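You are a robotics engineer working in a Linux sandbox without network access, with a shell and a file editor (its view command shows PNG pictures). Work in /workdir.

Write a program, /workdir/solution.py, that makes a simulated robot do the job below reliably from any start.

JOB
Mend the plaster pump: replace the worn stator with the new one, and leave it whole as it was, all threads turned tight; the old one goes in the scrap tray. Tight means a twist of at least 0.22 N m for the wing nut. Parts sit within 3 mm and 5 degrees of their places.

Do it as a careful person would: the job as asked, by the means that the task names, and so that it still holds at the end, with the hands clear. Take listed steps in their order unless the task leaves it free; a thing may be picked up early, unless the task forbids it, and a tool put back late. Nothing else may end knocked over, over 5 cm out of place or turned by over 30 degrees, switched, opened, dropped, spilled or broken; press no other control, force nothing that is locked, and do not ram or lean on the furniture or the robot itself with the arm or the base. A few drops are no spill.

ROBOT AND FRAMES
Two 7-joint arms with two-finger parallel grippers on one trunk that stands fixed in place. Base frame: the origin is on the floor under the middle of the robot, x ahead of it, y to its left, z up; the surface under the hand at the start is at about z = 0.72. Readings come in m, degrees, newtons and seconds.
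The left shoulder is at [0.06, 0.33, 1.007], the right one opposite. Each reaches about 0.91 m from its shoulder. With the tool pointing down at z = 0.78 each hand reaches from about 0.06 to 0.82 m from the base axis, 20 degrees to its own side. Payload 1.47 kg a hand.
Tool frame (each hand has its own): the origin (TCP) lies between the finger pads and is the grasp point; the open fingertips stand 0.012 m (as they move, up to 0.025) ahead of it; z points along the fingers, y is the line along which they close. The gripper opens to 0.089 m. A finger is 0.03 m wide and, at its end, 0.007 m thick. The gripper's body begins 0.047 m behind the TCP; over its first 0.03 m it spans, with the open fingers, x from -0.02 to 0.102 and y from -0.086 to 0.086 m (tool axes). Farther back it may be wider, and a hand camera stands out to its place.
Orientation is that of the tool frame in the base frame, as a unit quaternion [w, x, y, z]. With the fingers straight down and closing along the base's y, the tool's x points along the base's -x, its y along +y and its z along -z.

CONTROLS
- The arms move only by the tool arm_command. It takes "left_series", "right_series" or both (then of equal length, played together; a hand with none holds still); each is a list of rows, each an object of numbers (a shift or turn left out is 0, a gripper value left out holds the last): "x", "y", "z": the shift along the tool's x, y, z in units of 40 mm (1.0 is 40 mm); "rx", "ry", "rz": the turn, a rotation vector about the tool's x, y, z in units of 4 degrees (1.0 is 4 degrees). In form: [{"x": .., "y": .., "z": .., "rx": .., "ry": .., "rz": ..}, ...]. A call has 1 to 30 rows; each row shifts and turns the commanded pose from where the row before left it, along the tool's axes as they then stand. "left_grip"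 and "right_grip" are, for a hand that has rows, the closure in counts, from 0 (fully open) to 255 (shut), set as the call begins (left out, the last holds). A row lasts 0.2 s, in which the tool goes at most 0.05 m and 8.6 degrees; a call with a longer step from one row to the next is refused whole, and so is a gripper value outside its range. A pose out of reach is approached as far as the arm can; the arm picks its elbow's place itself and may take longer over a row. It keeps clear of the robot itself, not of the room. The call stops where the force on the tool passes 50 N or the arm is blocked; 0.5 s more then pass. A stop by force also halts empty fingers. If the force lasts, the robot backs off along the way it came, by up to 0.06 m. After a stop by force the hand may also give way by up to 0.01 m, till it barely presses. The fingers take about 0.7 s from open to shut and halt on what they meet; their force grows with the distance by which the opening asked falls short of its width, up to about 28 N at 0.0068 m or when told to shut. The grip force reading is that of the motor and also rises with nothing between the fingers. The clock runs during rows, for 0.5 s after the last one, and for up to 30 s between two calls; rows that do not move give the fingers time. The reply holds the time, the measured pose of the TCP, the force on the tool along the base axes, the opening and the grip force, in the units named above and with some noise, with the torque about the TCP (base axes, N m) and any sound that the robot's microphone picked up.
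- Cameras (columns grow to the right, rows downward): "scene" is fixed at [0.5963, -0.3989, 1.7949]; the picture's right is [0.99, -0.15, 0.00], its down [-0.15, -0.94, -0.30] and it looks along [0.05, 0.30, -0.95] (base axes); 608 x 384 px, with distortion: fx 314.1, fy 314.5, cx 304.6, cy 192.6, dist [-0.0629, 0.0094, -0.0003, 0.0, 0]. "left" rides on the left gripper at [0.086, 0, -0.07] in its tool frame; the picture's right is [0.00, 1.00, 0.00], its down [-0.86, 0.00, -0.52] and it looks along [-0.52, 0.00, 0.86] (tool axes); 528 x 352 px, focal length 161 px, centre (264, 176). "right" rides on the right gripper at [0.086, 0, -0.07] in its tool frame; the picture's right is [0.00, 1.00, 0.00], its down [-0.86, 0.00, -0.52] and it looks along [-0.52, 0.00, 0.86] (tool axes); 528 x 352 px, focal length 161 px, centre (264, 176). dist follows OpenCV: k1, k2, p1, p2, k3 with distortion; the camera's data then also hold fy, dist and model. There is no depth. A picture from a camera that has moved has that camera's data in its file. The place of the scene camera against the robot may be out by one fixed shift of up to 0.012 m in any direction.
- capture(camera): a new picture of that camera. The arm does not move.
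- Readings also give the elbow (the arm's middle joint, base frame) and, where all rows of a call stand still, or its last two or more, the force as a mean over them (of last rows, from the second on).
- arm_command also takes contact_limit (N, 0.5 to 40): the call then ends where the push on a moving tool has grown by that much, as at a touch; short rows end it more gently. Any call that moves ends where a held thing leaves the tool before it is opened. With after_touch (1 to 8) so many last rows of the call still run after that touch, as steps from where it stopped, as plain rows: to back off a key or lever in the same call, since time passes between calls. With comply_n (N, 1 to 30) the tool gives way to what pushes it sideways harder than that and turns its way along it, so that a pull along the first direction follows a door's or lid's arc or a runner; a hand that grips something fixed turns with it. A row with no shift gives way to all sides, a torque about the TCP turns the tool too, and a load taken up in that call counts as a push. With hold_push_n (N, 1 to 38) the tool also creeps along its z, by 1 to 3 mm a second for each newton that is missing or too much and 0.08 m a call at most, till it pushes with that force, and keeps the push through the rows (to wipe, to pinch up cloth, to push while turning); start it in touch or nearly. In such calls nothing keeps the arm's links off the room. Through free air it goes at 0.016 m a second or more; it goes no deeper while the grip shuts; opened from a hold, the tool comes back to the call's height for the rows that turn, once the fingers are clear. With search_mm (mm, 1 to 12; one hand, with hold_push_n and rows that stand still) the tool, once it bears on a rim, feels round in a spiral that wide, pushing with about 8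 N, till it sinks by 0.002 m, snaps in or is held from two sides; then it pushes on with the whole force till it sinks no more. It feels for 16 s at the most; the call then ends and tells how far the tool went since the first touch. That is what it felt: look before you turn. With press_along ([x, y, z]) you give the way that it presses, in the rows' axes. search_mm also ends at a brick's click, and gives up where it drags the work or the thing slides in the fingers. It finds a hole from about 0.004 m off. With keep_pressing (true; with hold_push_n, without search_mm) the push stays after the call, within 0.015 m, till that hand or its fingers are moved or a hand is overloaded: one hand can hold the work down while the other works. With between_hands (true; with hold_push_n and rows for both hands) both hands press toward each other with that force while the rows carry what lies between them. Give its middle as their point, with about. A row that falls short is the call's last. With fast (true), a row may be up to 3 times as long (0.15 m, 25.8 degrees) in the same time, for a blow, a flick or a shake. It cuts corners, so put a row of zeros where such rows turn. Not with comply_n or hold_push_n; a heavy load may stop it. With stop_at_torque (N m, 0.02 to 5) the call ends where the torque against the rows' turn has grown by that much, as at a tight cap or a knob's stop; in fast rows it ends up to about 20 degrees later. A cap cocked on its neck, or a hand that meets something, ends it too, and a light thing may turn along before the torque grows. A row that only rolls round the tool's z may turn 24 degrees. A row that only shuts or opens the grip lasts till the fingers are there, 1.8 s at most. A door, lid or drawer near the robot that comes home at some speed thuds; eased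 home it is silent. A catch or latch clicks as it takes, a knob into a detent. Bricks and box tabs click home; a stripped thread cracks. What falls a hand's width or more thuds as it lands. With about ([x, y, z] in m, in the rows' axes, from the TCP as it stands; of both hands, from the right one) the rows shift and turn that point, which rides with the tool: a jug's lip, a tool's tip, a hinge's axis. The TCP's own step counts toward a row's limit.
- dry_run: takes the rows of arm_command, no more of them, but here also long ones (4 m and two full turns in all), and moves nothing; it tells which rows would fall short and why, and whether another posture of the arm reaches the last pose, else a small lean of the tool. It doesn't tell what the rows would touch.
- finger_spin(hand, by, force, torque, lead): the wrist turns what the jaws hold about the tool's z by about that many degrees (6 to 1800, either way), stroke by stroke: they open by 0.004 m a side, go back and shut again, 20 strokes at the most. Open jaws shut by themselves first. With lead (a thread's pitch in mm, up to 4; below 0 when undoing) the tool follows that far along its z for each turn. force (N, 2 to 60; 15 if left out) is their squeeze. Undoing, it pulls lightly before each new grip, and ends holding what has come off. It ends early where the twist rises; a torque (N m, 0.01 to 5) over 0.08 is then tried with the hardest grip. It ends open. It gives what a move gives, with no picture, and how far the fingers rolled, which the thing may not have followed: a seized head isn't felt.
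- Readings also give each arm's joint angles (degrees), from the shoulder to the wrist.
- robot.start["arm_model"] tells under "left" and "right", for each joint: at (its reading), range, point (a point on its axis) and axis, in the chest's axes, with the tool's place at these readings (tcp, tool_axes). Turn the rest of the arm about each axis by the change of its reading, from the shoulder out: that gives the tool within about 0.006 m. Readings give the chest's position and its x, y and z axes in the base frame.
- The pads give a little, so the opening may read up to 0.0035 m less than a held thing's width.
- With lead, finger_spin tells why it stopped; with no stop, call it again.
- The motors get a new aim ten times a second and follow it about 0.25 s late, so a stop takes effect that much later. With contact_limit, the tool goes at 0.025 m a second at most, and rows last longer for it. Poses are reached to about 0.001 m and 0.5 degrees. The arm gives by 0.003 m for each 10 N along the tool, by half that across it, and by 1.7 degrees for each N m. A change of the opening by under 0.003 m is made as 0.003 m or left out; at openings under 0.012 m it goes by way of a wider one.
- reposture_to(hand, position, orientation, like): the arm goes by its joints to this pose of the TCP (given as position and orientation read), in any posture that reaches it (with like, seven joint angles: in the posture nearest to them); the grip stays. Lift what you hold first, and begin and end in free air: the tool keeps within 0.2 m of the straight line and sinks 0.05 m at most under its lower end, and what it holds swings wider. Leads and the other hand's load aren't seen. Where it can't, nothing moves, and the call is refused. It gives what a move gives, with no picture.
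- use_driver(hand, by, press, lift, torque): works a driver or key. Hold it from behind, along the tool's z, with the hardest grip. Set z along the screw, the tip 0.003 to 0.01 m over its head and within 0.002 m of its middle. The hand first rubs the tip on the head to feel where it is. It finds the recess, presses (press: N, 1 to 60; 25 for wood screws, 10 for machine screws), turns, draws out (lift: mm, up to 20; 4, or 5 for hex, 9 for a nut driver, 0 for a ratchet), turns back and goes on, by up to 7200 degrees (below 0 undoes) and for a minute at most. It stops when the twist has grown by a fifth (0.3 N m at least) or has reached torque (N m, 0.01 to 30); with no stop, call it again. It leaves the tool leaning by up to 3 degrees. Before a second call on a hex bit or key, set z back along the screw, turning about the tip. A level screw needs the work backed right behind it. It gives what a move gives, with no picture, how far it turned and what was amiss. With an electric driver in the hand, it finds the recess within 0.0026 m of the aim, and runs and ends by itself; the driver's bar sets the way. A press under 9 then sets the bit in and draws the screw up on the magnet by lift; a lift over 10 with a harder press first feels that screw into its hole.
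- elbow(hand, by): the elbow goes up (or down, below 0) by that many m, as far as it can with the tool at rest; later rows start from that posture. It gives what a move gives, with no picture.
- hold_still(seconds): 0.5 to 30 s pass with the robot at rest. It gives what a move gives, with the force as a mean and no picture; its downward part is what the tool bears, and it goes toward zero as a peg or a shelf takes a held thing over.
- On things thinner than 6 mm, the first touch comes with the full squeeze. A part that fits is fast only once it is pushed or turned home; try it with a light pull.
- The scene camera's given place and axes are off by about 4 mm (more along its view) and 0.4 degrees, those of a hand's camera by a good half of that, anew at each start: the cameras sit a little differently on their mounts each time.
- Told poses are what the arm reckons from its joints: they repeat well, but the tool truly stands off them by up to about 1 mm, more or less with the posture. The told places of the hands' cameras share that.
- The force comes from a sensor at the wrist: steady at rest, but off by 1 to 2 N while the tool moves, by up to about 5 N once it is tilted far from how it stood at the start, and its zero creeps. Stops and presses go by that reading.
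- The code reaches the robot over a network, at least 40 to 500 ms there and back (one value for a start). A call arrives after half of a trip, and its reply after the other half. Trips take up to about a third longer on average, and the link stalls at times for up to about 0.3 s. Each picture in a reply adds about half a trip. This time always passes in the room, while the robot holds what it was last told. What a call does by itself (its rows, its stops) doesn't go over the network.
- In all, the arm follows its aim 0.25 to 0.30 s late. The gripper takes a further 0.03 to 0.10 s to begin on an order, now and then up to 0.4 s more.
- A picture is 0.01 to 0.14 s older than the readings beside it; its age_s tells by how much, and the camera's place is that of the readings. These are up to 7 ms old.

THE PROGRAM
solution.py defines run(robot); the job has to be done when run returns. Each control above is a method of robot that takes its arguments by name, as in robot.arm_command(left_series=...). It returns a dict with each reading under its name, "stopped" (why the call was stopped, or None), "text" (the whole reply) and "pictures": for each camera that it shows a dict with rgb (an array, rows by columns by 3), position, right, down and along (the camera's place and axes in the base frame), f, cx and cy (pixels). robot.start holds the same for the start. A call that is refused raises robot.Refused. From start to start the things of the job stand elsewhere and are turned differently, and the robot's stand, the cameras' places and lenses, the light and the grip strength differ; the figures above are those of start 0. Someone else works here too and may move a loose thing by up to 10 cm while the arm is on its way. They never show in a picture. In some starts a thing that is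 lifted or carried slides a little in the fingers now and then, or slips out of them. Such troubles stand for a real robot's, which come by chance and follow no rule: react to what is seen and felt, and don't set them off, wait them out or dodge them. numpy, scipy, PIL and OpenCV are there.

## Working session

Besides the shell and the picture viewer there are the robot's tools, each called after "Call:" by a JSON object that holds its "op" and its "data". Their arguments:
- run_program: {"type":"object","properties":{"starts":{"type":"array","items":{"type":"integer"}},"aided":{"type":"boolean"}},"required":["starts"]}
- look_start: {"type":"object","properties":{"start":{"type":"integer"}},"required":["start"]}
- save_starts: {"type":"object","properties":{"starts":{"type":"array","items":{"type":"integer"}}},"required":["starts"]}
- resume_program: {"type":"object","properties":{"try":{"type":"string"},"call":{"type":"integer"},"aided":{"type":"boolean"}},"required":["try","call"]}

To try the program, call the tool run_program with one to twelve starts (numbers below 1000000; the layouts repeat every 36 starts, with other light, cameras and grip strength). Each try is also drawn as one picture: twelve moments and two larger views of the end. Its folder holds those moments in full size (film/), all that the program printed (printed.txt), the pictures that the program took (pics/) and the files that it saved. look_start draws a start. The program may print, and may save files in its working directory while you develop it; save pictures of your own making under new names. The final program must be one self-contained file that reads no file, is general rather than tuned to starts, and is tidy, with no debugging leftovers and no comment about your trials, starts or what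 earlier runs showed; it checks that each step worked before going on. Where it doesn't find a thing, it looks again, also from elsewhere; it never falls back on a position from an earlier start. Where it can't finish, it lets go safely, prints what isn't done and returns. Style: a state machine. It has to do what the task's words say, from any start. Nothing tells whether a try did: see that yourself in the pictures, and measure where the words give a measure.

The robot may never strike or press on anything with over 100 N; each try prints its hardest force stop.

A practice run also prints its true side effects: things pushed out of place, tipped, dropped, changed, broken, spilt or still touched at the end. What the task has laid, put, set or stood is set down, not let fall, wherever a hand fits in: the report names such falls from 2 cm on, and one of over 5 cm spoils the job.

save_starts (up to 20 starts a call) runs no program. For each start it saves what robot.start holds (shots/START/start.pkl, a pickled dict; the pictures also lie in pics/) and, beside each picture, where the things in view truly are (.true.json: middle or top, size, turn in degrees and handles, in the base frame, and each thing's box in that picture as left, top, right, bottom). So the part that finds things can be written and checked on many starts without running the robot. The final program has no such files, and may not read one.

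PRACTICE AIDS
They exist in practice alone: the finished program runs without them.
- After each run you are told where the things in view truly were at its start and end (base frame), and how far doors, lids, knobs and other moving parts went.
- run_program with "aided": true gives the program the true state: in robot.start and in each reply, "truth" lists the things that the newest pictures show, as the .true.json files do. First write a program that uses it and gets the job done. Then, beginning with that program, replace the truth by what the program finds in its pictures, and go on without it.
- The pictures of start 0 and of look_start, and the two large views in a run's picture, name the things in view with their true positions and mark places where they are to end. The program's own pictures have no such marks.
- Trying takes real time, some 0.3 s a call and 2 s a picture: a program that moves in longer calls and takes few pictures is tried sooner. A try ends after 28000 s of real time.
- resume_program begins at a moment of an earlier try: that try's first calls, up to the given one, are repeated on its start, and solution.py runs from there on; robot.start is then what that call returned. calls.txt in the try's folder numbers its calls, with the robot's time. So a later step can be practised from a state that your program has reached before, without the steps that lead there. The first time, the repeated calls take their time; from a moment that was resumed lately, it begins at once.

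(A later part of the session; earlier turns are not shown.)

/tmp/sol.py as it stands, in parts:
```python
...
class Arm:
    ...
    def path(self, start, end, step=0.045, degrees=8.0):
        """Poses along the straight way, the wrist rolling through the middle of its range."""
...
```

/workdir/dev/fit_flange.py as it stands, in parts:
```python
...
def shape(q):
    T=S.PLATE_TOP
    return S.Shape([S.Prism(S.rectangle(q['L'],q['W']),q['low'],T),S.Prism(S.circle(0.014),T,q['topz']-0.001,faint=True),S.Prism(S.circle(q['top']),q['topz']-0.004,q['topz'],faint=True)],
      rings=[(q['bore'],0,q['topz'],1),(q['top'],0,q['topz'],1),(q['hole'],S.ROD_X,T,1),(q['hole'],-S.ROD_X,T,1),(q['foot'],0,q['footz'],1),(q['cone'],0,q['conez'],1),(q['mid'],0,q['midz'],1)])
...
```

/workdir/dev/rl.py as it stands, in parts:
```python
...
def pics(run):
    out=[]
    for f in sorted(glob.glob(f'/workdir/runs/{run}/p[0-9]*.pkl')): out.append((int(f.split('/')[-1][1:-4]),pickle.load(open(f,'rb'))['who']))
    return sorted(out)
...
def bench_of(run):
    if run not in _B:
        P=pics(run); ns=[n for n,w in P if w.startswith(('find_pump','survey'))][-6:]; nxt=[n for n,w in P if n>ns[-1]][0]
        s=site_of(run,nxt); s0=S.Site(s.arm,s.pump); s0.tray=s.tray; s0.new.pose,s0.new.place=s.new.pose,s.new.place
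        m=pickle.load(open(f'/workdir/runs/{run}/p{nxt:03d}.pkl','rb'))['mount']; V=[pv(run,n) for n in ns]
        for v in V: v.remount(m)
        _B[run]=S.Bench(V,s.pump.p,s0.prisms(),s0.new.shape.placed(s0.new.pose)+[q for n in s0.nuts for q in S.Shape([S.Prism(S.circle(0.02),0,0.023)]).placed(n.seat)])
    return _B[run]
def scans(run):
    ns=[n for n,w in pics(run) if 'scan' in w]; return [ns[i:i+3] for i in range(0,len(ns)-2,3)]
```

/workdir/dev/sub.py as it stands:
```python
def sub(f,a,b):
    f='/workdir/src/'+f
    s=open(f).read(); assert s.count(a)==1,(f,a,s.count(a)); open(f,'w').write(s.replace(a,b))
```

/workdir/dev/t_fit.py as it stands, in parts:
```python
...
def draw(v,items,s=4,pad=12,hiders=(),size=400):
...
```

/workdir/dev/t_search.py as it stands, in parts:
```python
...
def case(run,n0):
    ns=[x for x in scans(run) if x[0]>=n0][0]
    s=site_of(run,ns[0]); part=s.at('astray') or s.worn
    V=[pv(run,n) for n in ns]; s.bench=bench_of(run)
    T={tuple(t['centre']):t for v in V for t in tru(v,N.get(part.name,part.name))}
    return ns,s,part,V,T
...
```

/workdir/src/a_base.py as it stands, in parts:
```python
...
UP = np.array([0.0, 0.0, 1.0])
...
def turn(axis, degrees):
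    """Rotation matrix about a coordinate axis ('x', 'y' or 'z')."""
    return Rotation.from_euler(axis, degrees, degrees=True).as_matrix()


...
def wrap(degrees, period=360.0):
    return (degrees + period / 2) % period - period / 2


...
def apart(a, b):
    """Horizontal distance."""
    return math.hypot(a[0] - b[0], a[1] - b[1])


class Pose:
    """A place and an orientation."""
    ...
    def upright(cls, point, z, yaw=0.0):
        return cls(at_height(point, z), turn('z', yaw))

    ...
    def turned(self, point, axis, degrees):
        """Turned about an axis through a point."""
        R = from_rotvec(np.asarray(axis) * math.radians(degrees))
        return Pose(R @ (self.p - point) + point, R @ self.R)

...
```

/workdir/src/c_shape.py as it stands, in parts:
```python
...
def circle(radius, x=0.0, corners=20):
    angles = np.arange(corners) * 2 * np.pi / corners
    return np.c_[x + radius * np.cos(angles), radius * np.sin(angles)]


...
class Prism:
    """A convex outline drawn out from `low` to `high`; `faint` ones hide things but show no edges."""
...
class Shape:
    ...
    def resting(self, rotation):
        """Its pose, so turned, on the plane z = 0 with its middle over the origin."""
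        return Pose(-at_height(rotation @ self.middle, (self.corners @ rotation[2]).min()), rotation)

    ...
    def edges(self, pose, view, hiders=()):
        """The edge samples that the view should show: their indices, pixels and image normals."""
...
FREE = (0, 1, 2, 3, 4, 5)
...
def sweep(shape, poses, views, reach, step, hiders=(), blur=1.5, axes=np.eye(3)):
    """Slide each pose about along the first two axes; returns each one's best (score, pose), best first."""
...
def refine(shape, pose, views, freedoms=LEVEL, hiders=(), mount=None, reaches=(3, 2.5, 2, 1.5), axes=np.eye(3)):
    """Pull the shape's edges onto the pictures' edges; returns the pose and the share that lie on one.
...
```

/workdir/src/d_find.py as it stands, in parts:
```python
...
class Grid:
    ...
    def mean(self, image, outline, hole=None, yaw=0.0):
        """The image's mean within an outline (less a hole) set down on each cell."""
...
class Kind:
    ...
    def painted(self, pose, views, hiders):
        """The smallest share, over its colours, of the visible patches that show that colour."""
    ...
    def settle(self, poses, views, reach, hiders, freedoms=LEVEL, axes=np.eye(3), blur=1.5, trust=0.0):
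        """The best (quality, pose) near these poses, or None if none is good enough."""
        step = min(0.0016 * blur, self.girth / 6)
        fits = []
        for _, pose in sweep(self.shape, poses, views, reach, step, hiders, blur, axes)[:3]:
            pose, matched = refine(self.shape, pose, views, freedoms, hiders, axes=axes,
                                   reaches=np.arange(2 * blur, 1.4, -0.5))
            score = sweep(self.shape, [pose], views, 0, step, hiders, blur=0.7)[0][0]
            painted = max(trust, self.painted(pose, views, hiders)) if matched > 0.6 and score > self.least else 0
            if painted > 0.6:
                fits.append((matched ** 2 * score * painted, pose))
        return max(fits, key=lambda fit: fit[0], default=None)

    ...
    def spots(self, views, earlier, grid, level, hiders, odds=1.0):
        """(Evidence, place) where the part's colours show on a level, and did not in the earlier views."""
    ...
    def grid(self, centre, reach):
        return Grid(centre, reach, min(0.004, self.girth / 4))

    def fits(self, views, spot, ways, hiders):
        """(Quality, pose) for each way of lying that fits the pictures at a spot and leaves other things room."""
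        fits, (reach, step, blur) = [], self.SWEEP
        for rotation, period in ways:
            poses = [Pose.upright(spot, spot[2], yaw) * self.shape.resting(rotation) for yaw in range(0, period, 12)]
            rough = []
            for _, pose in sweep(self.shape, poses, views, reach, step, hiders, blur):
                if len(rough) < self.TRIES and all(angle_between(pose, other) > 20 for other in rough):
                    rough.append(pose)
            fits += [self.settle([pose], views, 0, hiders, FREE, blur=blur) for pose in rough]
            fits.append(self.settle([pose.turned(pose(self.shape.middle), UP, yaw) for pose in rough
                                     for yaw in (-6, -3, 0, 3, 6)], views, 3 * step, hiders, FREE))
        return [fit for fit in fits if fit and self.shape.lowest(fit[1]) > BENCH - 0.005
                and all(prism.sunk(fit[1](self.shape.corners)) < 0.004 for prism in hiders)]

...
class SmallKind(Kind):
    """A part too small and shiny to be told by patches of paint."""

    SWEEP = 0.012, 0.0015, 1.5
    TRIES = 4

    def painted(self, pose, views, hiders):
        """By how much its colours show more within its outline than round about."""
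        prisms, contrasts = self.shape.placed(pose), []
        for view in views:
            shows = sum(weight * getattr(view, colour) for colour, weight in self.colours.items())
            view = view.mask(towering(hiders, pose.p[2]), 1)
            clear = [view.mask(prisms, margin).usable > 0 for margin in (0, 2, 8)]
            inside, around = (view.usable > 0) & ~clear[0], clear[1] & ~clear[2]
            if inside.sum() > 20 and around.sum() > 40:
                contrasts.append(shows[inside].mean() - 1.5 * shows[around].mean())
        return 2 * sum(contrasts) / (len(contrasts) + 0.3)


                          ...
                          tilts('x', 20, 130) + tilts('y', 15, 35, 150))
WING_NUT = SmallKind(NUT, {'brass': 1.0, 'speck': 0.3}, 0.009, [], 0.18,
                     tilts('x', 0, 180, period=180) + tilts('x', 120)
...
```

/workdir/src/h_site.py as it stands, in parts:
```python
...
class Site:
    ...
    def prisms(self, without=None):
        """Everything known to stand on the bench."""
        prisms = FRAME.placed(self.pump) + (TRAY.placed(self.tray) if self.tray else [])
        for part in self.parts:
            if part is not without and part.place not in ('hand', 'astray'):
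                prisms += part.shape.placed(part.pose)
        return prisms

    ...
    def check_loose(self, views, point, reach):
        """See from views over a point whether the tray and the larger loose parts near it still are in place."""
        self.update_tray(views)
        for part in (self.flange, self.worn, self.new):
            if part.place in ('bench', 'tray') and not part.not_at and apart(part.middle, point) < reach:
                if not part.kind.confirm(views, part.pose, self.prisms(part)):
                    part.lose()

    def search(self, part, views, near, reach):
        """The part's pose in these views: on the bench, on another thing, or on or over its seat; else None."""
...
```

```bash
cd /workdir/dev; cat > t_reg.py <<'E'
import sys,os; sys.path.insert(0,'/workdir/dev')
from t_search import *
from multiprocessing import Pool
def job(a):
    run,ns=a
    try:
        ns,s,part,V,T=case(run,ns[0]); k=part.kind
        near=np.mean([v.camera.p for v in V],0); near[2]=0.72
        others=[q.middle for q in s.nuts if q is not part and q.place!='astray'] if part in s.nuts else []
        T={c:t for c,t in T.items() if all(np.linalg.norm(np.array(c)-o)>0.008 for o in others)}
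        s.check_loose(V,near,0.2); p=s.search(part,V,near,0.3)
        c=min(T,key=lambda c:S.apart(c,near),default=None)
        err=9999 if not p or not c else 1e3*np.linalg.norm(p(k.shape.middle)-c)
        tilt=p and np.degrees(np.arccos(np.clip(p.R[2,2],-1,1)))
        return '%s %s:%d %s dist%.2f truth %s tilt %s -> %s tilt %s err %.0f'%('ok ' if err<5 else 'BAD' if p else 'non',run,ns[0],part.name,S.apart(c,near) if c else -1,c,c and T[c]['tilt'],p and p(k.shape.middle).round(3),p and round(tilt),err)
    except Exception as e: return 'EXC %s %s %r'%(run,ns,e)
if __name__=='__main__':
    L=[]
    for run in sorted(os.listdir('/workdir/runs')):
        if run[:3] in sys.argv[1:] or run in sys.argv[1:]:
            who=dict(pics(run)); L+=[(run,ns) for ns in scans(run) if who[ns[0]].startswith('look_for_part/find')]
    print(len(L),flush=True)
    with Pool(2) as P:
        for r in P.imap(job,L): print(r,flush=True)
E
OMP_NUM_THREADS=1 nohup python3 t_reg.py 023 024 027 > /tmp/reg.txt 2>&1 &
sleep 560; cat /tmp/reg.txt | cut -c1-3 | sort | uniq -c; head -1 /tmp/reg.txt
```

```text
      1 257
      4 BAD
      1 non
     37 ok 
257
```

```bash
sleep 570; cut -c1-3 /tmp/reg.txt | sort | uniq -c; grep -v '^ok' /tmp/reg.txt | cut -c1-170
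```

```text
      1 257
      4 BAD
      2 non
     83 ok 
257
BAD 024_start112:64 wing nut dist0.05 truth (0.573, -0.211, 0.728) tilt 120 -> [ 0.617 -0.101  0.874] tilt 0 err 188
BAD 024_start112:85 wing nut dist0.01 truth (0.564, -0.244, 0.728) tilt 120 -> [ 0.574 -0.212  0.728] tilt 120 err 33
BAD 024_start112:107 wing nut dist0.00 truth (0.551, -0.245, 0.728) tilt 90 -> [ 0.564 -0.244  0.728] tilt 120 err 13
non 024_start112:258 new stator dist0.13 truth (0.643, -0.335, 0.77) tilt 180 -> None tilt None err 9999
BAD 024_start112:279 new stator dist0.09 truth (0.657, -0.141, 0.796) tilt 180 -> [ 0.634 -0.351  0.774] tilt 22 err 212
non 024_start118:189 flange dist0.24 truth (0.509, -0.339, 0.744) tilt 111 -> None tilt None err 9999
```

```bash
sleep 575; cut -c1-3 /tmp/reg.txt | sort | uniq -c
```

```text
      1 257
     16 BAD
      8 non
    111 ok 
```

```bash
sleep 575; cut -c1-3 /tmp/reg.txt | sort | uniq -c
```

```text
      1 257
     19 BAD
     10 non
    155 ok 
```

```bash
sleep 575; cut -c1-3 /tmp/reg.txt | sort | uniq -c; grep -v '^ok' /tmp/reg.txt | cut -c1-170
```

```text
      1 257
     27 BAD
     14 non
    196 ok 
257
BAD 024_start112:64 wing nut dist0.05 truth (0.573, -0.211, 0.728) tilt 120 -> [ 0.617 -0.101  0.874] tilt 0 err 188
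BAD 024_start112:85 wing nut dist0.01 truth (0.564, -0.244, 0.728) tilt 120 -> [ 0.574 -0.212  0.728] tilt 120 err 33
BAD 024_start112:107 wing nut dist0.00 truth (0.551, -0.245, 0.728) tilt 90 -> [ 0.564 -0.244  0.728] tilt 120 err 13
non 024_start112:258 new stator dist0.13 truth (0.643, -0.335, 0.77) tilt 180 -> None tilt None err 9999
BAD 024_start112:279 new stator dist0.09 truth (0.657, -0.141, 0.796) tilt 180 -> [ 0.634 -0.351  0.774] tilt 22 err 212
non 024_start118:189 flange dist0.24 truth (0.509, -0.339, 0.744) tilt 111 -> None tilt None err 9999
BAD 024_start123:224 wing nut dist0.01 truth (0.548, 0.355, 0.728) tilt 90 -> [0.55  0.365 0.734] tilt 90 err 11
BAD 024_start123:248 wing nut dist0.00 truth (0.548, 0.355, 0.728) tilt 90 -> [0.545 0.363 0.735] tilt 90 err 11
BAD 024_start123:262 wing nut dist0.00 truth (0.548, 0.355, 0.728) tilt 90 -> [0.544 0.363 0.731] tilt 90 err 9
BAD 024_start123:276 wing nut dist0.00 truth (0.548, 0.355, 0.728) tilt 90 -> [0.546 0.364 0.734] tilt 90 err 11
BAD 024_start123:290 wing nut dist0.00 truth (0.548, 0.355, 0.728) tilt 90 -> [0.553 0.362 0.736] tilt 90 err 12
non 024_start123:304 wing nut dist0.00 truth (0.548, 0.355, 0.728) tilt 90 -> None tilt None err 9999
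non 024_start123:318 wing nut dist0.00 truth (0.548, 0.355, 0.728) tilt 90 -> None tilt None err 9999
non 024_start123:332 wing nut dist0.00 truth (0.548, 0.355, 0.728) tilt 90 -> None tilt None err 9999
non 024_start123:346 wing nut dist0.00 truth (0.548, 0.355, 0.728) tilt 90 -> None tilt None err 9999
BAD 024_start123:360 wing nut dist0.00 truth (0.548, 0.355, 0.728) tilt 90 -> [0.551 0.365 0.736] tilt 90 err 13
BAD 024_start123:403 wing nut dist0.00 truth (0.548, 0.355, 0.728) tilt 90 -> [0.559 0.354 0.73 ] tilt 23 err 12
non 024_start123:420 wing nut dist0.00 truth (0.548, 0.355, 0.728) tilt 90 -> None tilt None err 9999
BAD 024_start123:435 wing nut dist0.00 truth (0.548, 0.355, 0.728) tilt 90 -> [0.548 0.364 0.733] tilt 90 err 11
BAD 024_start123:443 wing nut dist0.00 truth (0.548, 0.355, 0.728) tilt 90 -> [0.55  0.365 0.734] tilt 90 err 12
non 024_start123:451 wing nut dist0.00 truth (0.548, 0.355, 0.728) tilt 90 -> None tilt None err 9999
BAD 024_start123:502 wing nut dist0.01 truth (0.548, 0.355, 0.728) tilt 90 -> [0.551 0.358 0.731] tilt 61 err 5
BAD 024_start123:523 wing nut dist0.19 truth (0.548, 0.355, 0.728) tilt 90 -> [0.537 0.364 0.732] tilt 90 err 14
BAD 024_start123:537 wing nut dist0.02 truth (0.548, 0.355, 0.728) tilt 90 -> [0.55  0.364 0.737] tilt 90 err 13
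BAD 027_start127:97 wing nut dist0.23 truth (0.746, -0.289, 0.728) tilt 90 -> [ 0.74  -0.287  0.728] tilt 120 err 6
non 027_start127:104 wing nut dist0.06 truth (0.746, -0.289, 0.728) tilt 90 -> None tilt None err 9999
non 027_start127:111 wing nut dist0.37 truth (0.746, -0.289, 0.728) tilt 90 -> None tilt None err 9999
BAD 027_start127:133 wing nut dist0.06 truth (0.746, -0.289, 0.728) tilt 90 -> [ 0.743 -0.294  0.728] tilt 90 err 6
BAD 027_start127:140 wing nut dist0.23 truth (0.746, -0.289, 0.728) tilt 90 -> [ 0.739 -0.293  0.728] tilt 90 err 8
non 027_start132:85 wing nut dist0.20 truth (0.563, 0.377, 0.728) tilt 90 -> None tilt None err 9999
non 027_start132:132 wing nut dist0.02 truth (0.712, 0.295, 0.728) tilt 90 -> None tilt None err 9999
BAD 027_start132:239 wing nut dist0.11 truth (0.601, 0.323, 0.728) tilt 90 -> [0.595 0.321 0.728] tilt 90 err 6
BAD 027_start132:253 wing nut dist0.32 truth (0.601, 0.323, 0.728) tilt 90 -> [0.592 0.326 0.731] tilt 46 err 10
BAD 027_start132:267 wing nut dist0.26 truth (0.601, 0.323, 0.728) tilt 90 -> [0.6   0.331 0.737] tilt 90 err 12
non 027_start132:274 wing nut dist0.36 truth (0.601, 0.323, 0.728) tilt 90 -> None tilt None err 9999
non 027_start132:287 wing nut dist0.37 truth (0.601, 0.323, 0.728) tilt 90 -> None tilt None err 9999
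BAD 027_start132:294 wing nut dist0.10 truth (0.601, 0.323, 0.728) tilt 90 -> [0.441 0.53  0.733] tilt 38 err 262
BAD 027_start132:311 wing nut dist0.28 truth (0.601, 0.323, 0.728) tilt 90 -> [0.599 0.314 0.732] tilt 180 err 10
BAD 027_start132:318 wing nut dist0.10 truth (0.601, 0.323, 0.728) tilt 90 -> [0.596 0.325 0.728] tilt 120 err 5
BAD 027_start132:332 wing nut dist0.32 truth (0.601, 0.323, 0.728) tilt 90 -> [0.592 0.324 0.73 ] tilt 48 err 9
BAD 027_start135:106 wing nut dist0.19 truth (0.641, 0.315, 0.739) tilt 0 -> [0.641 0.323 0.733] tilt 90 err 10
```

```bash
cd /workdir/dev; sleep 200; tail -n +239 /tmp/reg.txt | grep -v '^ok' | cut -c1-170; cat > t_true.py <<'E'
import sys; sys.path.insert(0,'/workdir/dev')
from t_search import *
ims=[]
for a in sys.argv[1:]:
    run,n=a.split(':'); ns,s,part,V,T=case(run,int(n)); k=part.kind; pr=s.prisms(part)
    near=np.mean([v.camera.p for v in V],0); near[2]=0.72
    c=min([c for c in T if T[c]['tilt']>45 or c[2]<0.75 and len([q for q in T if q[2]<0.75])==1],key=lambda c:S.apart(c,near)); t=T[c]
    P=[S.Pose.upright(c,S.BENCH,t['yaw']+y)*k.shape.resting(S.turn('x',90)@S.turn('z',r)) for y in (0,180) for r in (-15,15)]
    sc,p=S.sweep(k.shape,P,V,0.003,0.0005,pr,0.7)[0]; p,m=S.refine(k.shape,p,V,S.LEVEL,pr,reaches=(2,1.5))
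    sp=k.spots(V,bench_of(run).views,k.grid(near,0.45),S.BENCH,pr)
    print(a,'s%.2f m%.2f p%.2f'%(sc,m,k.painted(p,V,pr)),[round(float(k.painted(p,[v],pr)),2) for v in V],[('%.2f'%w,int(1e3*S.apart(q,c))) for w,q in sp])
    ims+=[draw(v,[(k.shape,p)],hiders=[S.Prism(S.circle(0.05),-0.0,0.05,S.Pose(v.camera.p+0.1*(p.p-v.camera.p)-(0,0,0.025)))],size=260,pad=14) for v in V]
cv2.imwrite('/tmp/a.png',grid(ims,6))
E
OMP_NUM_THREADS=1 python3 t_true.py 024_start123:224 024_start123:304 024_start123:420 027_start127:104 027_start127:133 027_start132:132 027_start132:239 027_start132:294 027_start132:318 027_start132:85
```

```text
BAD 027_start135:127 wing nut dist0.28 truth (0.641, 0.315, 0.739) tilt 0 -> [0.637 0.322 0.736] tilt 90 err 8
BAD 027_start135:141 wing nut dist0.00 truth (0.641, 0.315, 0.739) tilt 0 -> [0.479 0.386 0.743] tilt 120 err 177
non 027_start135:182 wing nut dist0.28 truth (0.641, 0.315, 0.739) tilt 0 -> None tilt None err 9999
non 027_start135:226 wing nut dist0.20 truth (0.641, 0.315, 0.739) tilt 0 -> None tilt None err 9999
BAD 027_start135:247 wing nut dist0.28 truth (0.641, 0.315, 0.739) tilt 0 -> [0.638 0.315 0.733] tilt 90 err 6
024_start123:224 s0.30 m0.89 p1.24 [0.76, 1.39, 1.01] [('1.04', 477), ('0.91', 559), ('0.87', 520), ('0.84', 425), ('0.75', 570), ('0.74', 458)]
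024_start123:304 s0.30 m0.89 p1.22 [1.22, 1.27, 0.6] [('1.11', 477), ('0.92', 557), ('0.88', 428), ('0.83', 514), ('0.77', 611), ('0.75', 0)]
024_start123:420 s0.33 m0.90 p1.30 [1.22, 1.29, 0.77] [('1.08', 476), ('0.96', 558), ('0.95', 517), ('0.90', 607), ('0.86', 427), ('0.86', 474)]
027_start127:104 s0.28 m0.88 p1.43 [1.3, 0.9, 1.43] [('1.18', 383), ('0.91', 3), ('0.85', 368), ('0.77', 553), ('0.75', 401), ('0.68', 428)]
027_start127:133 s0.23 m0.92 p1.39 [1.29, 0.75, 1.5] [('1.22', 382), ('0.91', 541), ('0.87', 1), ('0.78', 563), ('0.77', 366), ('0.75', 542)]
027_start132:132 s0.20 m0.73 p1.09 [0.86, 1.12, 0.78] [('1.15', 567), ('1.05', 404), ('1.02', 307), ('1.00', 549), ('0.92', 464), ('0.83', 584)]
027_start132:239 s0.15 m0.69 p1.04 [1.45, 0.62, 0.56] [('1.20', 570), ('0.92', 554), ('0.88', 588), ('0.82', 394), ('0.77', 418), ('0.76', 11)]
027_start132:294 s0.17 m0.64 p1.11 [0.63, 0.62, 1.56] [('1.17', 569), ('0.94', 551), ('0.92', 587), ('0.88', 419), ('0.84', 391), ('0.80', 11)]
027_start132:318 s0.17 m0.66 p1.11 [0.58, 0.66, 1.57] [('1.07', 576), ('0.93', 551), ('0.90', 420), ('0.83', 593), ('0.82', 561), ('0.80', 12)]
027_start132:85 s0.19 m0.38 p0.60 [0.0, 0.0, 0.6] [('1.03', 385), ('1.02', 182), ('0.93', 650), ('0.86', 397), ('0.85', 654), ('0.78', 664)]
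```

View /tmp/a.png

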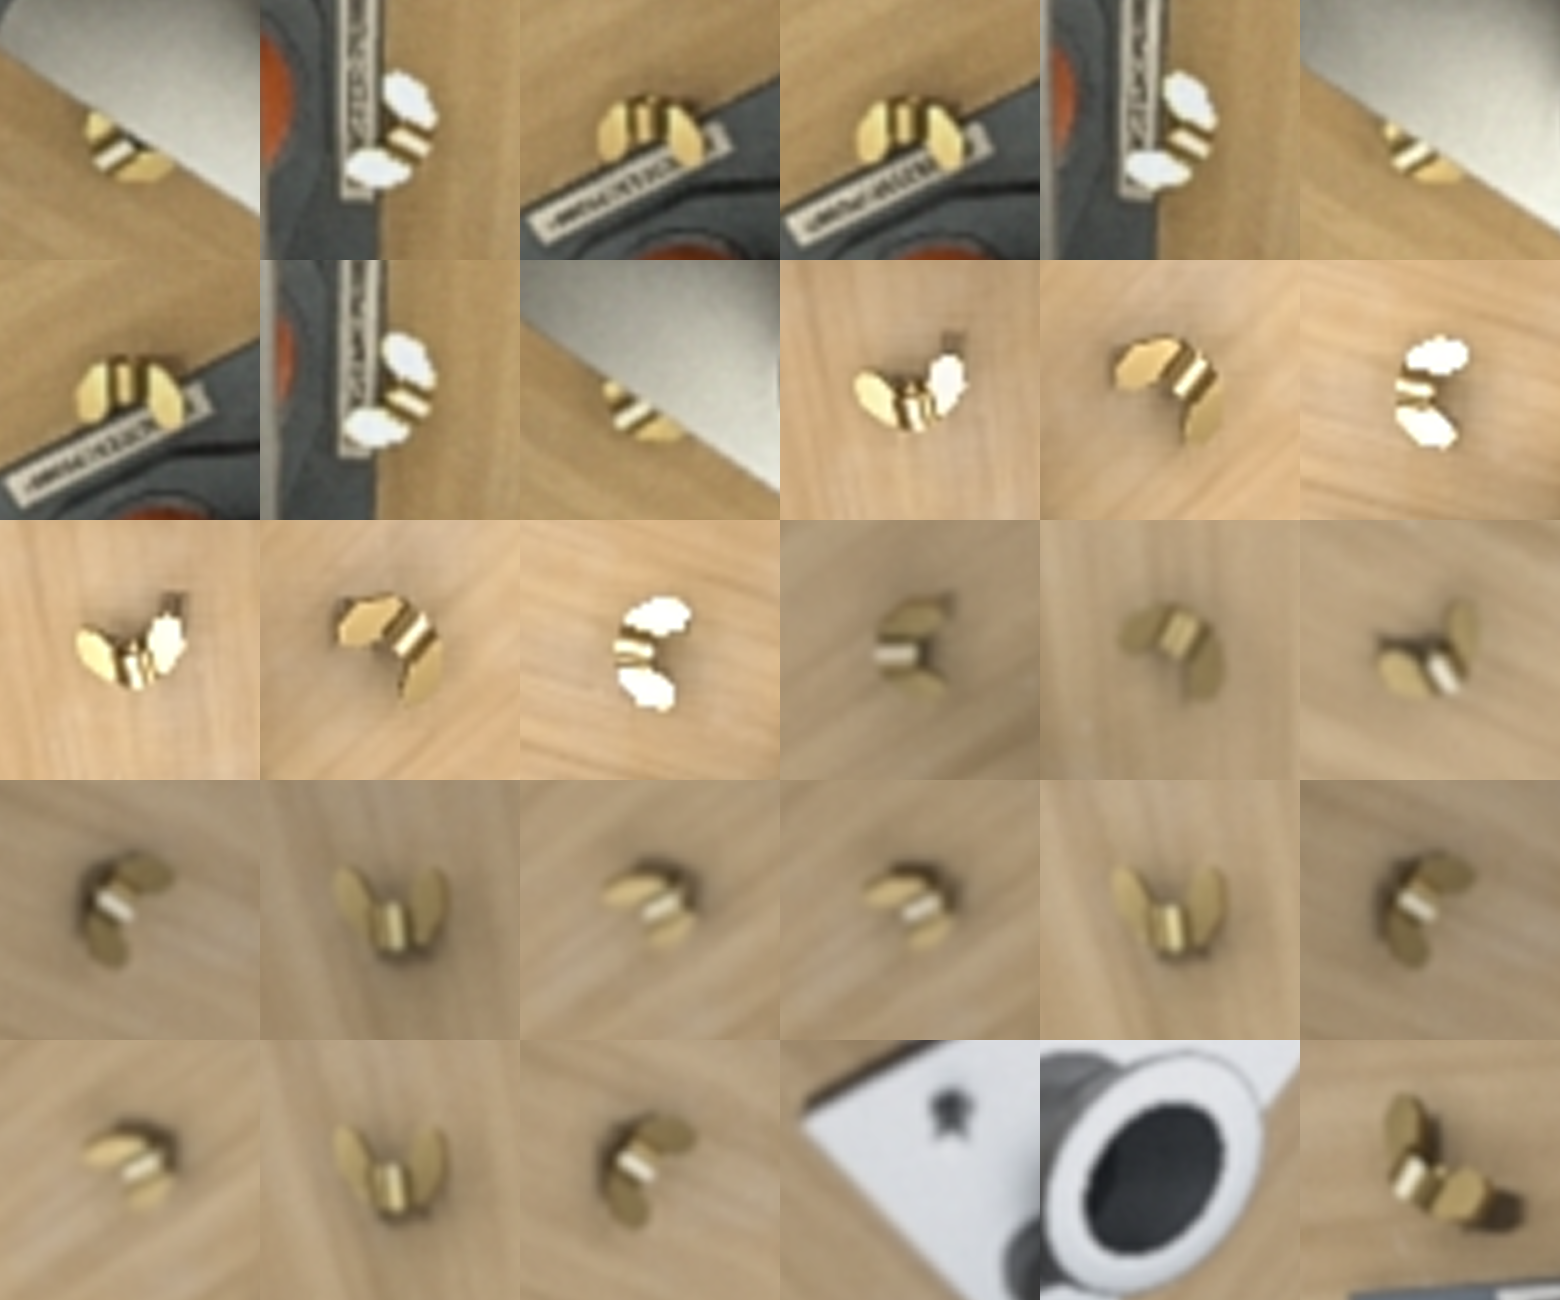

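```bash
cd /workdir/dev; cat > t_nutfit.py <<'E'
import sys,os,re; sys.path.insert(0,'/workdir/dev')
from t_search import *
from multiprocessing import Pool
CASES=[]
seen={}
for l in open('/tmp/reg.txt'):
    m=re.match(r'(\w+) +(\S+):(\d+) wing nut dist(\S+) truth (\(.*?\)) tilt (\d+)',l)
    if m and float(m[4])<0.3 and int(m[6])>10:
        key=(m[2],m[5],m[1]=='ok'); seen[key]=seen.get(key,0)+1
        if seen[key]<=(2 if m[1]=='ok' else 4): CASES.append((m[2],int(m[3]),eval(m[5]),int(m[6])))
def job(a):
    run,n,c,tilt=a; ns,s,part,V,T=case(run,n); k=part.kind; pr=s.prisms(part); c=np.array(c); out=[]
    sp=k.spots(V,bench_of(run).views,k.grid(c,0.06),S.BENCH,pr)
    if not sp: return '%s:%d nospot'%(run,n),[0]*len(SETS)
    spot=sp[0][1]; res=[]
    for st in SETS:
        k.SWEEP,k.TRIES=st[:3],st[3]; t0=time.time()
        F=k.fits(V,spot,k.rests,pr); q,p=max(F,key=lambda f:f[0],default=(0,None))
        e=1e3*np.linalg.norm(p(k.shape.middle)-c) if p else 99; tl=np.degrees(np.arccos(np.clip(p.R[2,2],-1,1))) if p else -99
        dy=abs(S.wrap(p.yaw-T[tuple(c)]['yaw'],180)) if p else 99
        ok=e<4.5 and abs(tl-tilt)<15 and dy<15; res.append(int(ok)); out.append('%s q%.2f e%2.0f %.0fs'%('+' if ok else '-',q,e,time.time()-t0))
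    return '%s:%d spot%2.0f '%(run,n,1e3*S.apart(spot,c))+' | '.join(out),res
SETS=eval(sys.argv[1])
if __name__=='__main__':
    R=[]
    with Pool(2) as P:
        for s,r in P.imap(job,CASES):
            R.append(r)
            if not all(r): print(s,flush=True)
    print(len(R),np.sum(R,0))
E
OMP_NUM_THREADS=1 python3 t_nutfit.py "[(0.012,0.0015,1.5,4),(0.012,0.0015,1.0,4),(0.015,0.0015,0.75,4)]"
```

```text
024_start112:64 spot 5 - q0.00 e99 3s | - q0.00 e99 3s | - q0.00 e99 4s
024_start112:85 spot31 - q0.17 e33 4s | - q0.17 e33 3s | - q0.17 e33 4s
024_start112:107 spot 9 - q0.27 e13 4s | - q0.27 e13 3s | - q0.27 e13 4s
024_start122:296 spot10 - q0.00 e99 3s | + q0.13 e 2 3s | + q0.11 e 2 4s
024_start122:378 spot 6 + q0.27 e 2 3s | - q0.27 e 5 3s | - q0.27 e 5 4s
024_start123:234 spot 2 - q0.00 e99 3s | + q0.36 e 1 3s | + q0.31 e 1 3s
024_start123:248 spot 2 - q0.00 e99 3s | + q0.32 e 2 3s | + q0.33 e 2 4s
024_start123:262 spot 2 - q0.05 e10 3s | + q0.25 e 1 3s | + q0.25 e 1 3s
024_start123:276 spot 2 - q0.05 e 4 3s | + q0.32 e 1 3s | + q0.27 e 1 3s
024_start123:374 spot 2 - q0.06 e 4 3s | - q0.00 e99 3s | + q0.27 e 1 3s
027_start127:90 spot 2 - q0.00 e99 4s | + q0.26 e 1 3s | + q0.22 e 1 4s
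027_start127:97 spot 7 - q0.19 e 8 3s | + q0.21 e 3 3s | + q0.20 e 2 3s
027_start127:118 spot 2 - q0.00 e99 4s | + q0.30 e 2 4s | + q0.26 e 1 4s
027_start127:133 spot 2 - q0.07 e 6 4s | + q0.28 e 2 3s | + q0.20 e 2 4s
027_start127:140 spot 5 - q0.18 e 7 3s | + q0.24 e 2 3s | + q0.24 e 1 3s
027_start130:52 spot 5 - q0.18 e 3 4s | - q0.18 e 3 3s | - q0.18 e 3 4s
027_start132:85 spot 7 - q0.00 e99 2s | - q0.00 e99 2s | - q0.00 e99 2s
027_start132:200 spot 9 - q0.14 e 5 3s | - q0.12 e 4 3s | + q0.11 e 2 4s
027_start132:215 spot 7 + q0.19 e 1 3s | - q0.21 e 4 3s | + q0.19 e 1 4s
027_start132:239 spot11 - q0.00 e99 3s | - q0.00 e99 3s | - q0.00 e99 4s
027_start132:267 spot16 - q0.37 e11 2s | - q0.37 e11 2s | - q0.37 e11 2s
027_start132:294 spot11 - q0.09 e 7 3s | - q0.09 e 7 3s | - q0.09 e 7 4s
027_start132:311 spot16 - q0.18 e10 3s | - q0.18 e10 2s | - q0.17 e 9 3s
79 [58 66 69]
```

```bash
cd /workdir/dev; cat > /tmp/e.py <<'E'
import sys; sys.path.insert(0,'/workdir/dev')
from sub import sub
sub('d_find.py',"""for yaw in (-6, -3, 0, 3, 6)], views, 3 * step, hiders, FREE))""","""for yaw in (-6, -3, 0, 3, 6)], views, 3 * step, hiders, FREE, blur=min(blur, 1.5)))""")
E
python3 /tmp/e.py; python3 build.py dev; sed -i 's/if not all(r): print/if not all(r) and "-q" not in sys.argv: print/' t_nutfit.py; OMP_NUM_THREADS=1 timeout 570 python3 t_nutfit.py "[(0.018,0.0015,1.0,4),(0.018,0.0015,0.75,4),(0.018,0.001,0.75,4)]"
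```

```text
1995 lines
024_start112:64 spot 5 - q0.00 e99 4s | - q0.00 e99 4s | - q0.00 e99 7s
024_start112:85 spot31 - q0.18 e33 4s | - q0.19 e33 4s | - q0.22 e33 7s
024_start112:107 spot 9 - q0.24 e13 4s | - q0.22 e13 4s | - q0.23 e13 8s
024_start117:378 spot 2 - q0.16 e 2 5s | + q0.14 e 2 4s | + q0.15 e 2 9s
024_start117:479 spot 3 - q0.36 e 3 4s | + q0.36 e 1 5s | + q0.35 e 2 9s
024_start123:374 spot 2 - q0.00 e99 4s | + q0.27 e 1 4s | + q0.27 e 1 7s
027_start132:85 spot 7 - q0.00 e99 3s | - q0.00 e99 4s | - q0.00 e99 6s
```

```bash
cd /workdir/dev; OMP_NUM_THREADS=1 timeout 575 python3 t_nutfit.py "[(0.018,0.0015,0.75,4),(0.018,0.0015,0.75,2)]"
```

```text
024_start112:64 spot 5 - q0.00 e99 7s | - q0.00 e99 5s
024_start112:85 spot31 - q0.19 e33 8s | - q0.19 e33 5s
024_start112:107 spot 9 - q0.22 e13 5s | - q0.22 e13 5s
024_start117:378 spot 2 + q0.14 e 2 6s | - q0.10 e 2 5s
024_start123:224 spot 2 + q0.29 e 2 5s | - q0.00 e99 4s
024_start123:248 spot 2 + q0.33 e 2 5s | - q0.00 e99 5s
024_start123:262 spot 2 + q0.25 e 1 5s | - q0.00 e99 4s
024_start123:374 spot 2 + q0.27 e 1 5s | - q0.05 e 4 4s
027_start127:90 spot 2 + q0.25 e 1 5s | - q0.00 e99 5s
027_start132:52 spot11 + q0.14 e 2 4s | - q0.09 e 1 4s
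027_start132:85 spot 7 - q0.00 e99 3s | - q0.00 e99 2s
027_start132:200 spot 9 + q0.11 e 2 5s | - q0.00 e99 5s
027_start132:215 spot 7 - q0.19 e 3 6s | - q0.19 e 3 5s
027_start132:239 spot11 - q0.00 e99 5s | - q0.00 e99 5s
027_start132:267 spot16 - q0.31 e 5 3s | - q0.31 e 5 2s
027_start132:294 spot11 - q0.00 e99 6s | - q0.00 e99 5s
027_start132:311 spot16 - q0.16 e 9 4s | - q0.16 e 9 4s
027_start132:560 spot 3 + q0.16 e 1 6s | - q0.00 e99 5s
79 [70 61]
```

```bash
cd /workdir/dev; sed -i 's/k.SWEEP,k.TRIES=st\[:3\],st\[3\];/k.SWEEP,k.TRIES,k.least=st[:3],st[3],st[4];/' t_nutfit.py; OMP_NUM_THREADS=1 timeout 575 python3 t_nutfit.py "[(0.018,0.0015,0.75,7,0.14)]"
```

```text
024_start112:64 spot 5 - q0.00 e99 5s
024_start112:85 spot31 - q0.19 e33 6s
024_start112:107 spot 9 - q0.22 e13 7s
027_start132:85 spot 7 - q0.00 e99 3s
027_start132:215 spot 7 - q0.19 e 3 6s
027_start132:239 spot11 - q0.00 e99 6s
027_start132:267 spot16 - q0.31 e 5 3s
027_start132:311 spot16 - q0.16 e 9 5s
79 [71]
```

```bash
cd /workdir/dev; cat > /tmp/e.py <<'E'
import sys; sys.path.insert(0,'/workdir/dev')
from sub import sub
sub('d_find.py',"""    SWEEP = 0.012, 0.0015, 1.5
    TRIES = 4""","""    SWEEP = 0.018, 0.0015, 0.75
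    TRIES = 5""")
sub('d_find.py',"0.009, [], 0.18,","0.009, [], 0.15,")
sub('d_find.py',"""                fits.append((matched ** 2 * score * painted, pose))""","""                in_sight = sum(len(self.shape.edges(pose, view, hiders)[0]) for view in views)
                fits.append((matched ** 2 * score * painted * math.sqrt(in_sight), pose))""")
sub('d_find.py',"""            fits.append(self.settle([pose.turned(pose(self.shape.middle), UP, yaw) for pose in rough
                                     for yaw in (-6, -3, 0, 3, 6)], views, 3 * step, hiders, FREE, blur=min(blur, 1.5)))""",
"""            poses = [pose.turned(pose(self.shape.middle), UP, yaw) for pose in rough for yaw in (-6, -3, 0, 3, 6)]
            fits.append(self.settle(poses, views, 3 * step, hiders, FREE, blur=min(blur, 1.5)))""")
E
python3 /tmp/e.py; python3 build.py dev; cp /tmp/reg.txt /tmp/reg0.txt; cat > t_reg2.py <<'E'
import sys,re; sys.path.insert(0,'/workdir/dev')
from t_reg import *
L=[]; k=0
for l in open('/tmp/reg0.txt'):
    m=re.match(r'(\w+) +(\S+):(\d+) ',l)
    if m:
        k+=1
        if (m[1]!='ok' and not (m[2]=='024_start123' and k%3)) or k%5==0: L.append((m[2],[int(m[3])],m[1]))
if __name__=='__main__':
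    print(len(L),flush=True)
    with Pool(2) as P:
        for a,r in zip(L,P.imap(job,[l[:2] for l in L])): print(r,'was',a[2],flush=True)
E
OMP_NUM_THREADS=1 nohup python3 t_reg2.py > /tmp/reg2.txt 2>&1 &
sleep 570; cut -c1-3 /tmp/reg2.txt | sort | uniq -c
```

```text
1996 lines
      1 76
      4 BAD
      2 non
     27 ok 
```

```bash
sleep 578; cut -c1-3 /tmp/reg2.txt | sort | uniq -c
```

```text
      1 76
      9 BAD
      6 non
     53 ok 
```

```bash
sleep 400; cut -c1-3 /tmp/reg2.txt | sort | uniq -c; grep -v '^ok.*was ok' /tmp/reg2.txt | cut -c1-170
```

```text
      1 76
      9 BAD
      6 non
     61 ok 
76
BAD 024_start112:64 wing nut dist0.05 truth (0.573, -0.211, 0.728) tilt 120 -> [ 0.617 -0.101  0.874] tilt 0 err 188 was BAD
BAD 024_start112:85 wing nut dist0.01 truth (0.564, -0.244, 0.728) tilt 120 -> [ 0.574 -0.212  0.728] tilt 120 err 33 was BAD
BAD 024_start112:107 wing nut dist0.00 truth (0.551, -0.245, 0.728) tilt 90 -> [ 0.564 -0.245  0.728] tilt 120 err 13 was BAD
non 024_start112:258 new stator dist0.13 truth (0.643, -0.335, 0.77) tilt 180 -> None tilt None err 9999 was non
BAD 024_start112:279 new stator dist0.09 truth (0.657, -0.141, 0.796) tilt 180 -> [ 0.634 -0.351  0.774] tilt 22 err 212 was BAD
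non 024_start118:189 flange dist0.24 truth (0.509, -0.339, 0.744) tilt 111 -> None tilt None err 9999 was non
ok  024_start123:262 wing nut dist0.00 truth (0.548, 0.355, 0.728) tilt 90 -> [0.549 0.356 0.728] tilt 90 err 1 was BAD
ok  024_start123:276 wing nut dist0.00 truth (0.548, 0.355, 0.728) tilt 90 -> [0.549 0.356 0.728] tilt 90 err 1 was BAD
ok  024_start123:318 wing nut dist0.00 truth (0.548, 0.355, 0.728) tilt 90 -> [0.548 0.356 0.728] tilt 90 err 1 was non
ok  024_start123:332 wing nut dist0.00 truth (0.548, 0.355, 0.728) tilt 90 -> [0.548 0.356 0.728] tilt 90 err 1 was non
ok  024_start123:360 wing nut dist0.00 truth (0.548, 0.355, 0.728) tilt 90 -> [0.548 0.356 0.728] tilt 90 err 1 was BAD
ok  024_start123:403 wing nut dist0.00 truth (0.548, 0.355, 0.728) tilt 90 -> [0.549 0.356 0.728] tilt 90 err 1 was BAD
ok  024_start123:443 wing nut dist0.00 truth (0.548, 0.355, 0.728) tilt 90 -> [0.548 0.356 0.728] tilt 90 err 1 was BAD
ok  024_start123:502 wing nut dist0.01 truth (0.548, 0.355, 0.728) tilt 90 -> [0.549 0.356 0.728] tilt 90 err 1 was BAD
BAD 024_start123:523 wing nut dist0.19 truth (0.548, 0.355, 0.728) tilt 90 -> [0.543 0.359 0.735] tilt 90 err 9 was BAD
ok  027_start127:97 wing nut dist0.23 truth (0.746, -0.289, 0.728) tilt 90 -> [ 0.745 -0.29   0.728] tilt 90 err 1 was BAD
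ok  027_start127:104 wing nut dist0.06 truth (0.746, -0.289, 0.728) tilt 90 -> [ 0.745 -0.29   0.728] tilt 90 err 1 was non
non 027_start127:111 wing nut dist0.37 truth (0.746, -0.289, 0.728) tilt 90 -> None tilt None err 9999 was non
ok  027_start127:133 wing nut dist0.06 truth (0.746, -0.289, 0.728) tilt 90 -> [ 0.745 -0.29   0.728] tilt 90 err 1 was BAD
ok  027_start127:140 wing nut dist0.23 truth (0.746, -0.289, 0.728) tilt 90 -> [ 0.746 -0.29   0.728] tilt 90 err 1 was BAD
non 027_start132:85 wing nut dist0.20 truth (0.563, 0.377, 0.728) tilt 90 -> None tilt None err 9999 was non
ok  027_start132:132 wing nut dist0.02 truth (0.712, 0.295, 0.728) tilt 90 -> [0.712 0.294 0.728] tilt 90 err 1 was non
BAD 027_start132:239 wing nut dist0.11 truth (0.601, 0.323, 0.728) tilt 90 -> [0.597 0.317 0.728] tilt 90 err 7 was BAD
ok  027_start132:253 wing nut dist0.32 truth (0.601, 0.323, 0.728) tilt 90 -> [0.599 0.323 0.728] tilt 90 err 2 was BAD
ok  027_start132:267 wing nut dist0.26 truth (0.601, 0.323, 0.728) tilt 90 -> [0.602 0.322 0.728] tilt 90 err 2 was BAD
non 027_start132:274 wing nut dist0.36 truth (0.601, 0.323, 0.728) tilt 90 -> None tilt None err 9999 was non
non 027_start132:287 wing nut dist0.37 truth (0.601, 0.323, 0.728) tilt 90 -> None tilt None err 9999 was non
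BAD 027_start132:294 wing nut dist0.10 truth (0.601, 0.323, 0.728) tilt 90 -> [0.597 0.317 0.728] tilt 90 err 7 was BAD
BAD 027_start132:311 wing nut dist0.28 truth (0.601, 0.323, 0.728) tilt 90 -> [0.598 0.316 0.732] tilt 180 err 9 was BAD
BAD 027_start132:318 wing nut dist0.10 truth (0.601, 0.323, 0.728) tilt 90 -> [0.429 0.524 0.741] tilt 46 err 265 was BAD
ok  027_start132:332 wing nut dist0.32 truth (0.601, 0.323, 0.728) tilt 90 -> [0.599 0.322 0.728] tilt 90 err 2 was BAD
ok  027_start135:106 wing nut dist0.19 truth (0.641, 0.315, 0.739) tilt 0 -> [0.641 0.317 0.738] tilt 0 err 2 was BAD
ok  027_start135:127 wing nut dist0.28 truth (0.641, 0.315, 0.739) tilt 0 -> [0.641 0.317 0.738] tilt 0 err 2 was BAD
ok  027_start135:141 wing nut dist0.00 truth (0.641, 0.315, 0.739) tilt 0 -> [0.64  0.316 0.739] tilt 0 err 1 was BAD
ok  027_start135:182 wing nut dist0.28 truth (0.641, 0.315, 0.739) tilt 0 -> [0.64  0.317 0.738] tilt 0 err 3 was non
ok  027_start135:226 wing nut dist0.20 truth (0.641, 0.315, 0.739) tilt 0 -> [0.641 0.317 0.738] tilt 0 err 2 was non
ok  027_start135:247 wing nut dist0.28 truth (0.641, 0.315, 0.739) tilt 0 -> [0.641 0.317 0.738] tilt 0 err 2 was BAD
```

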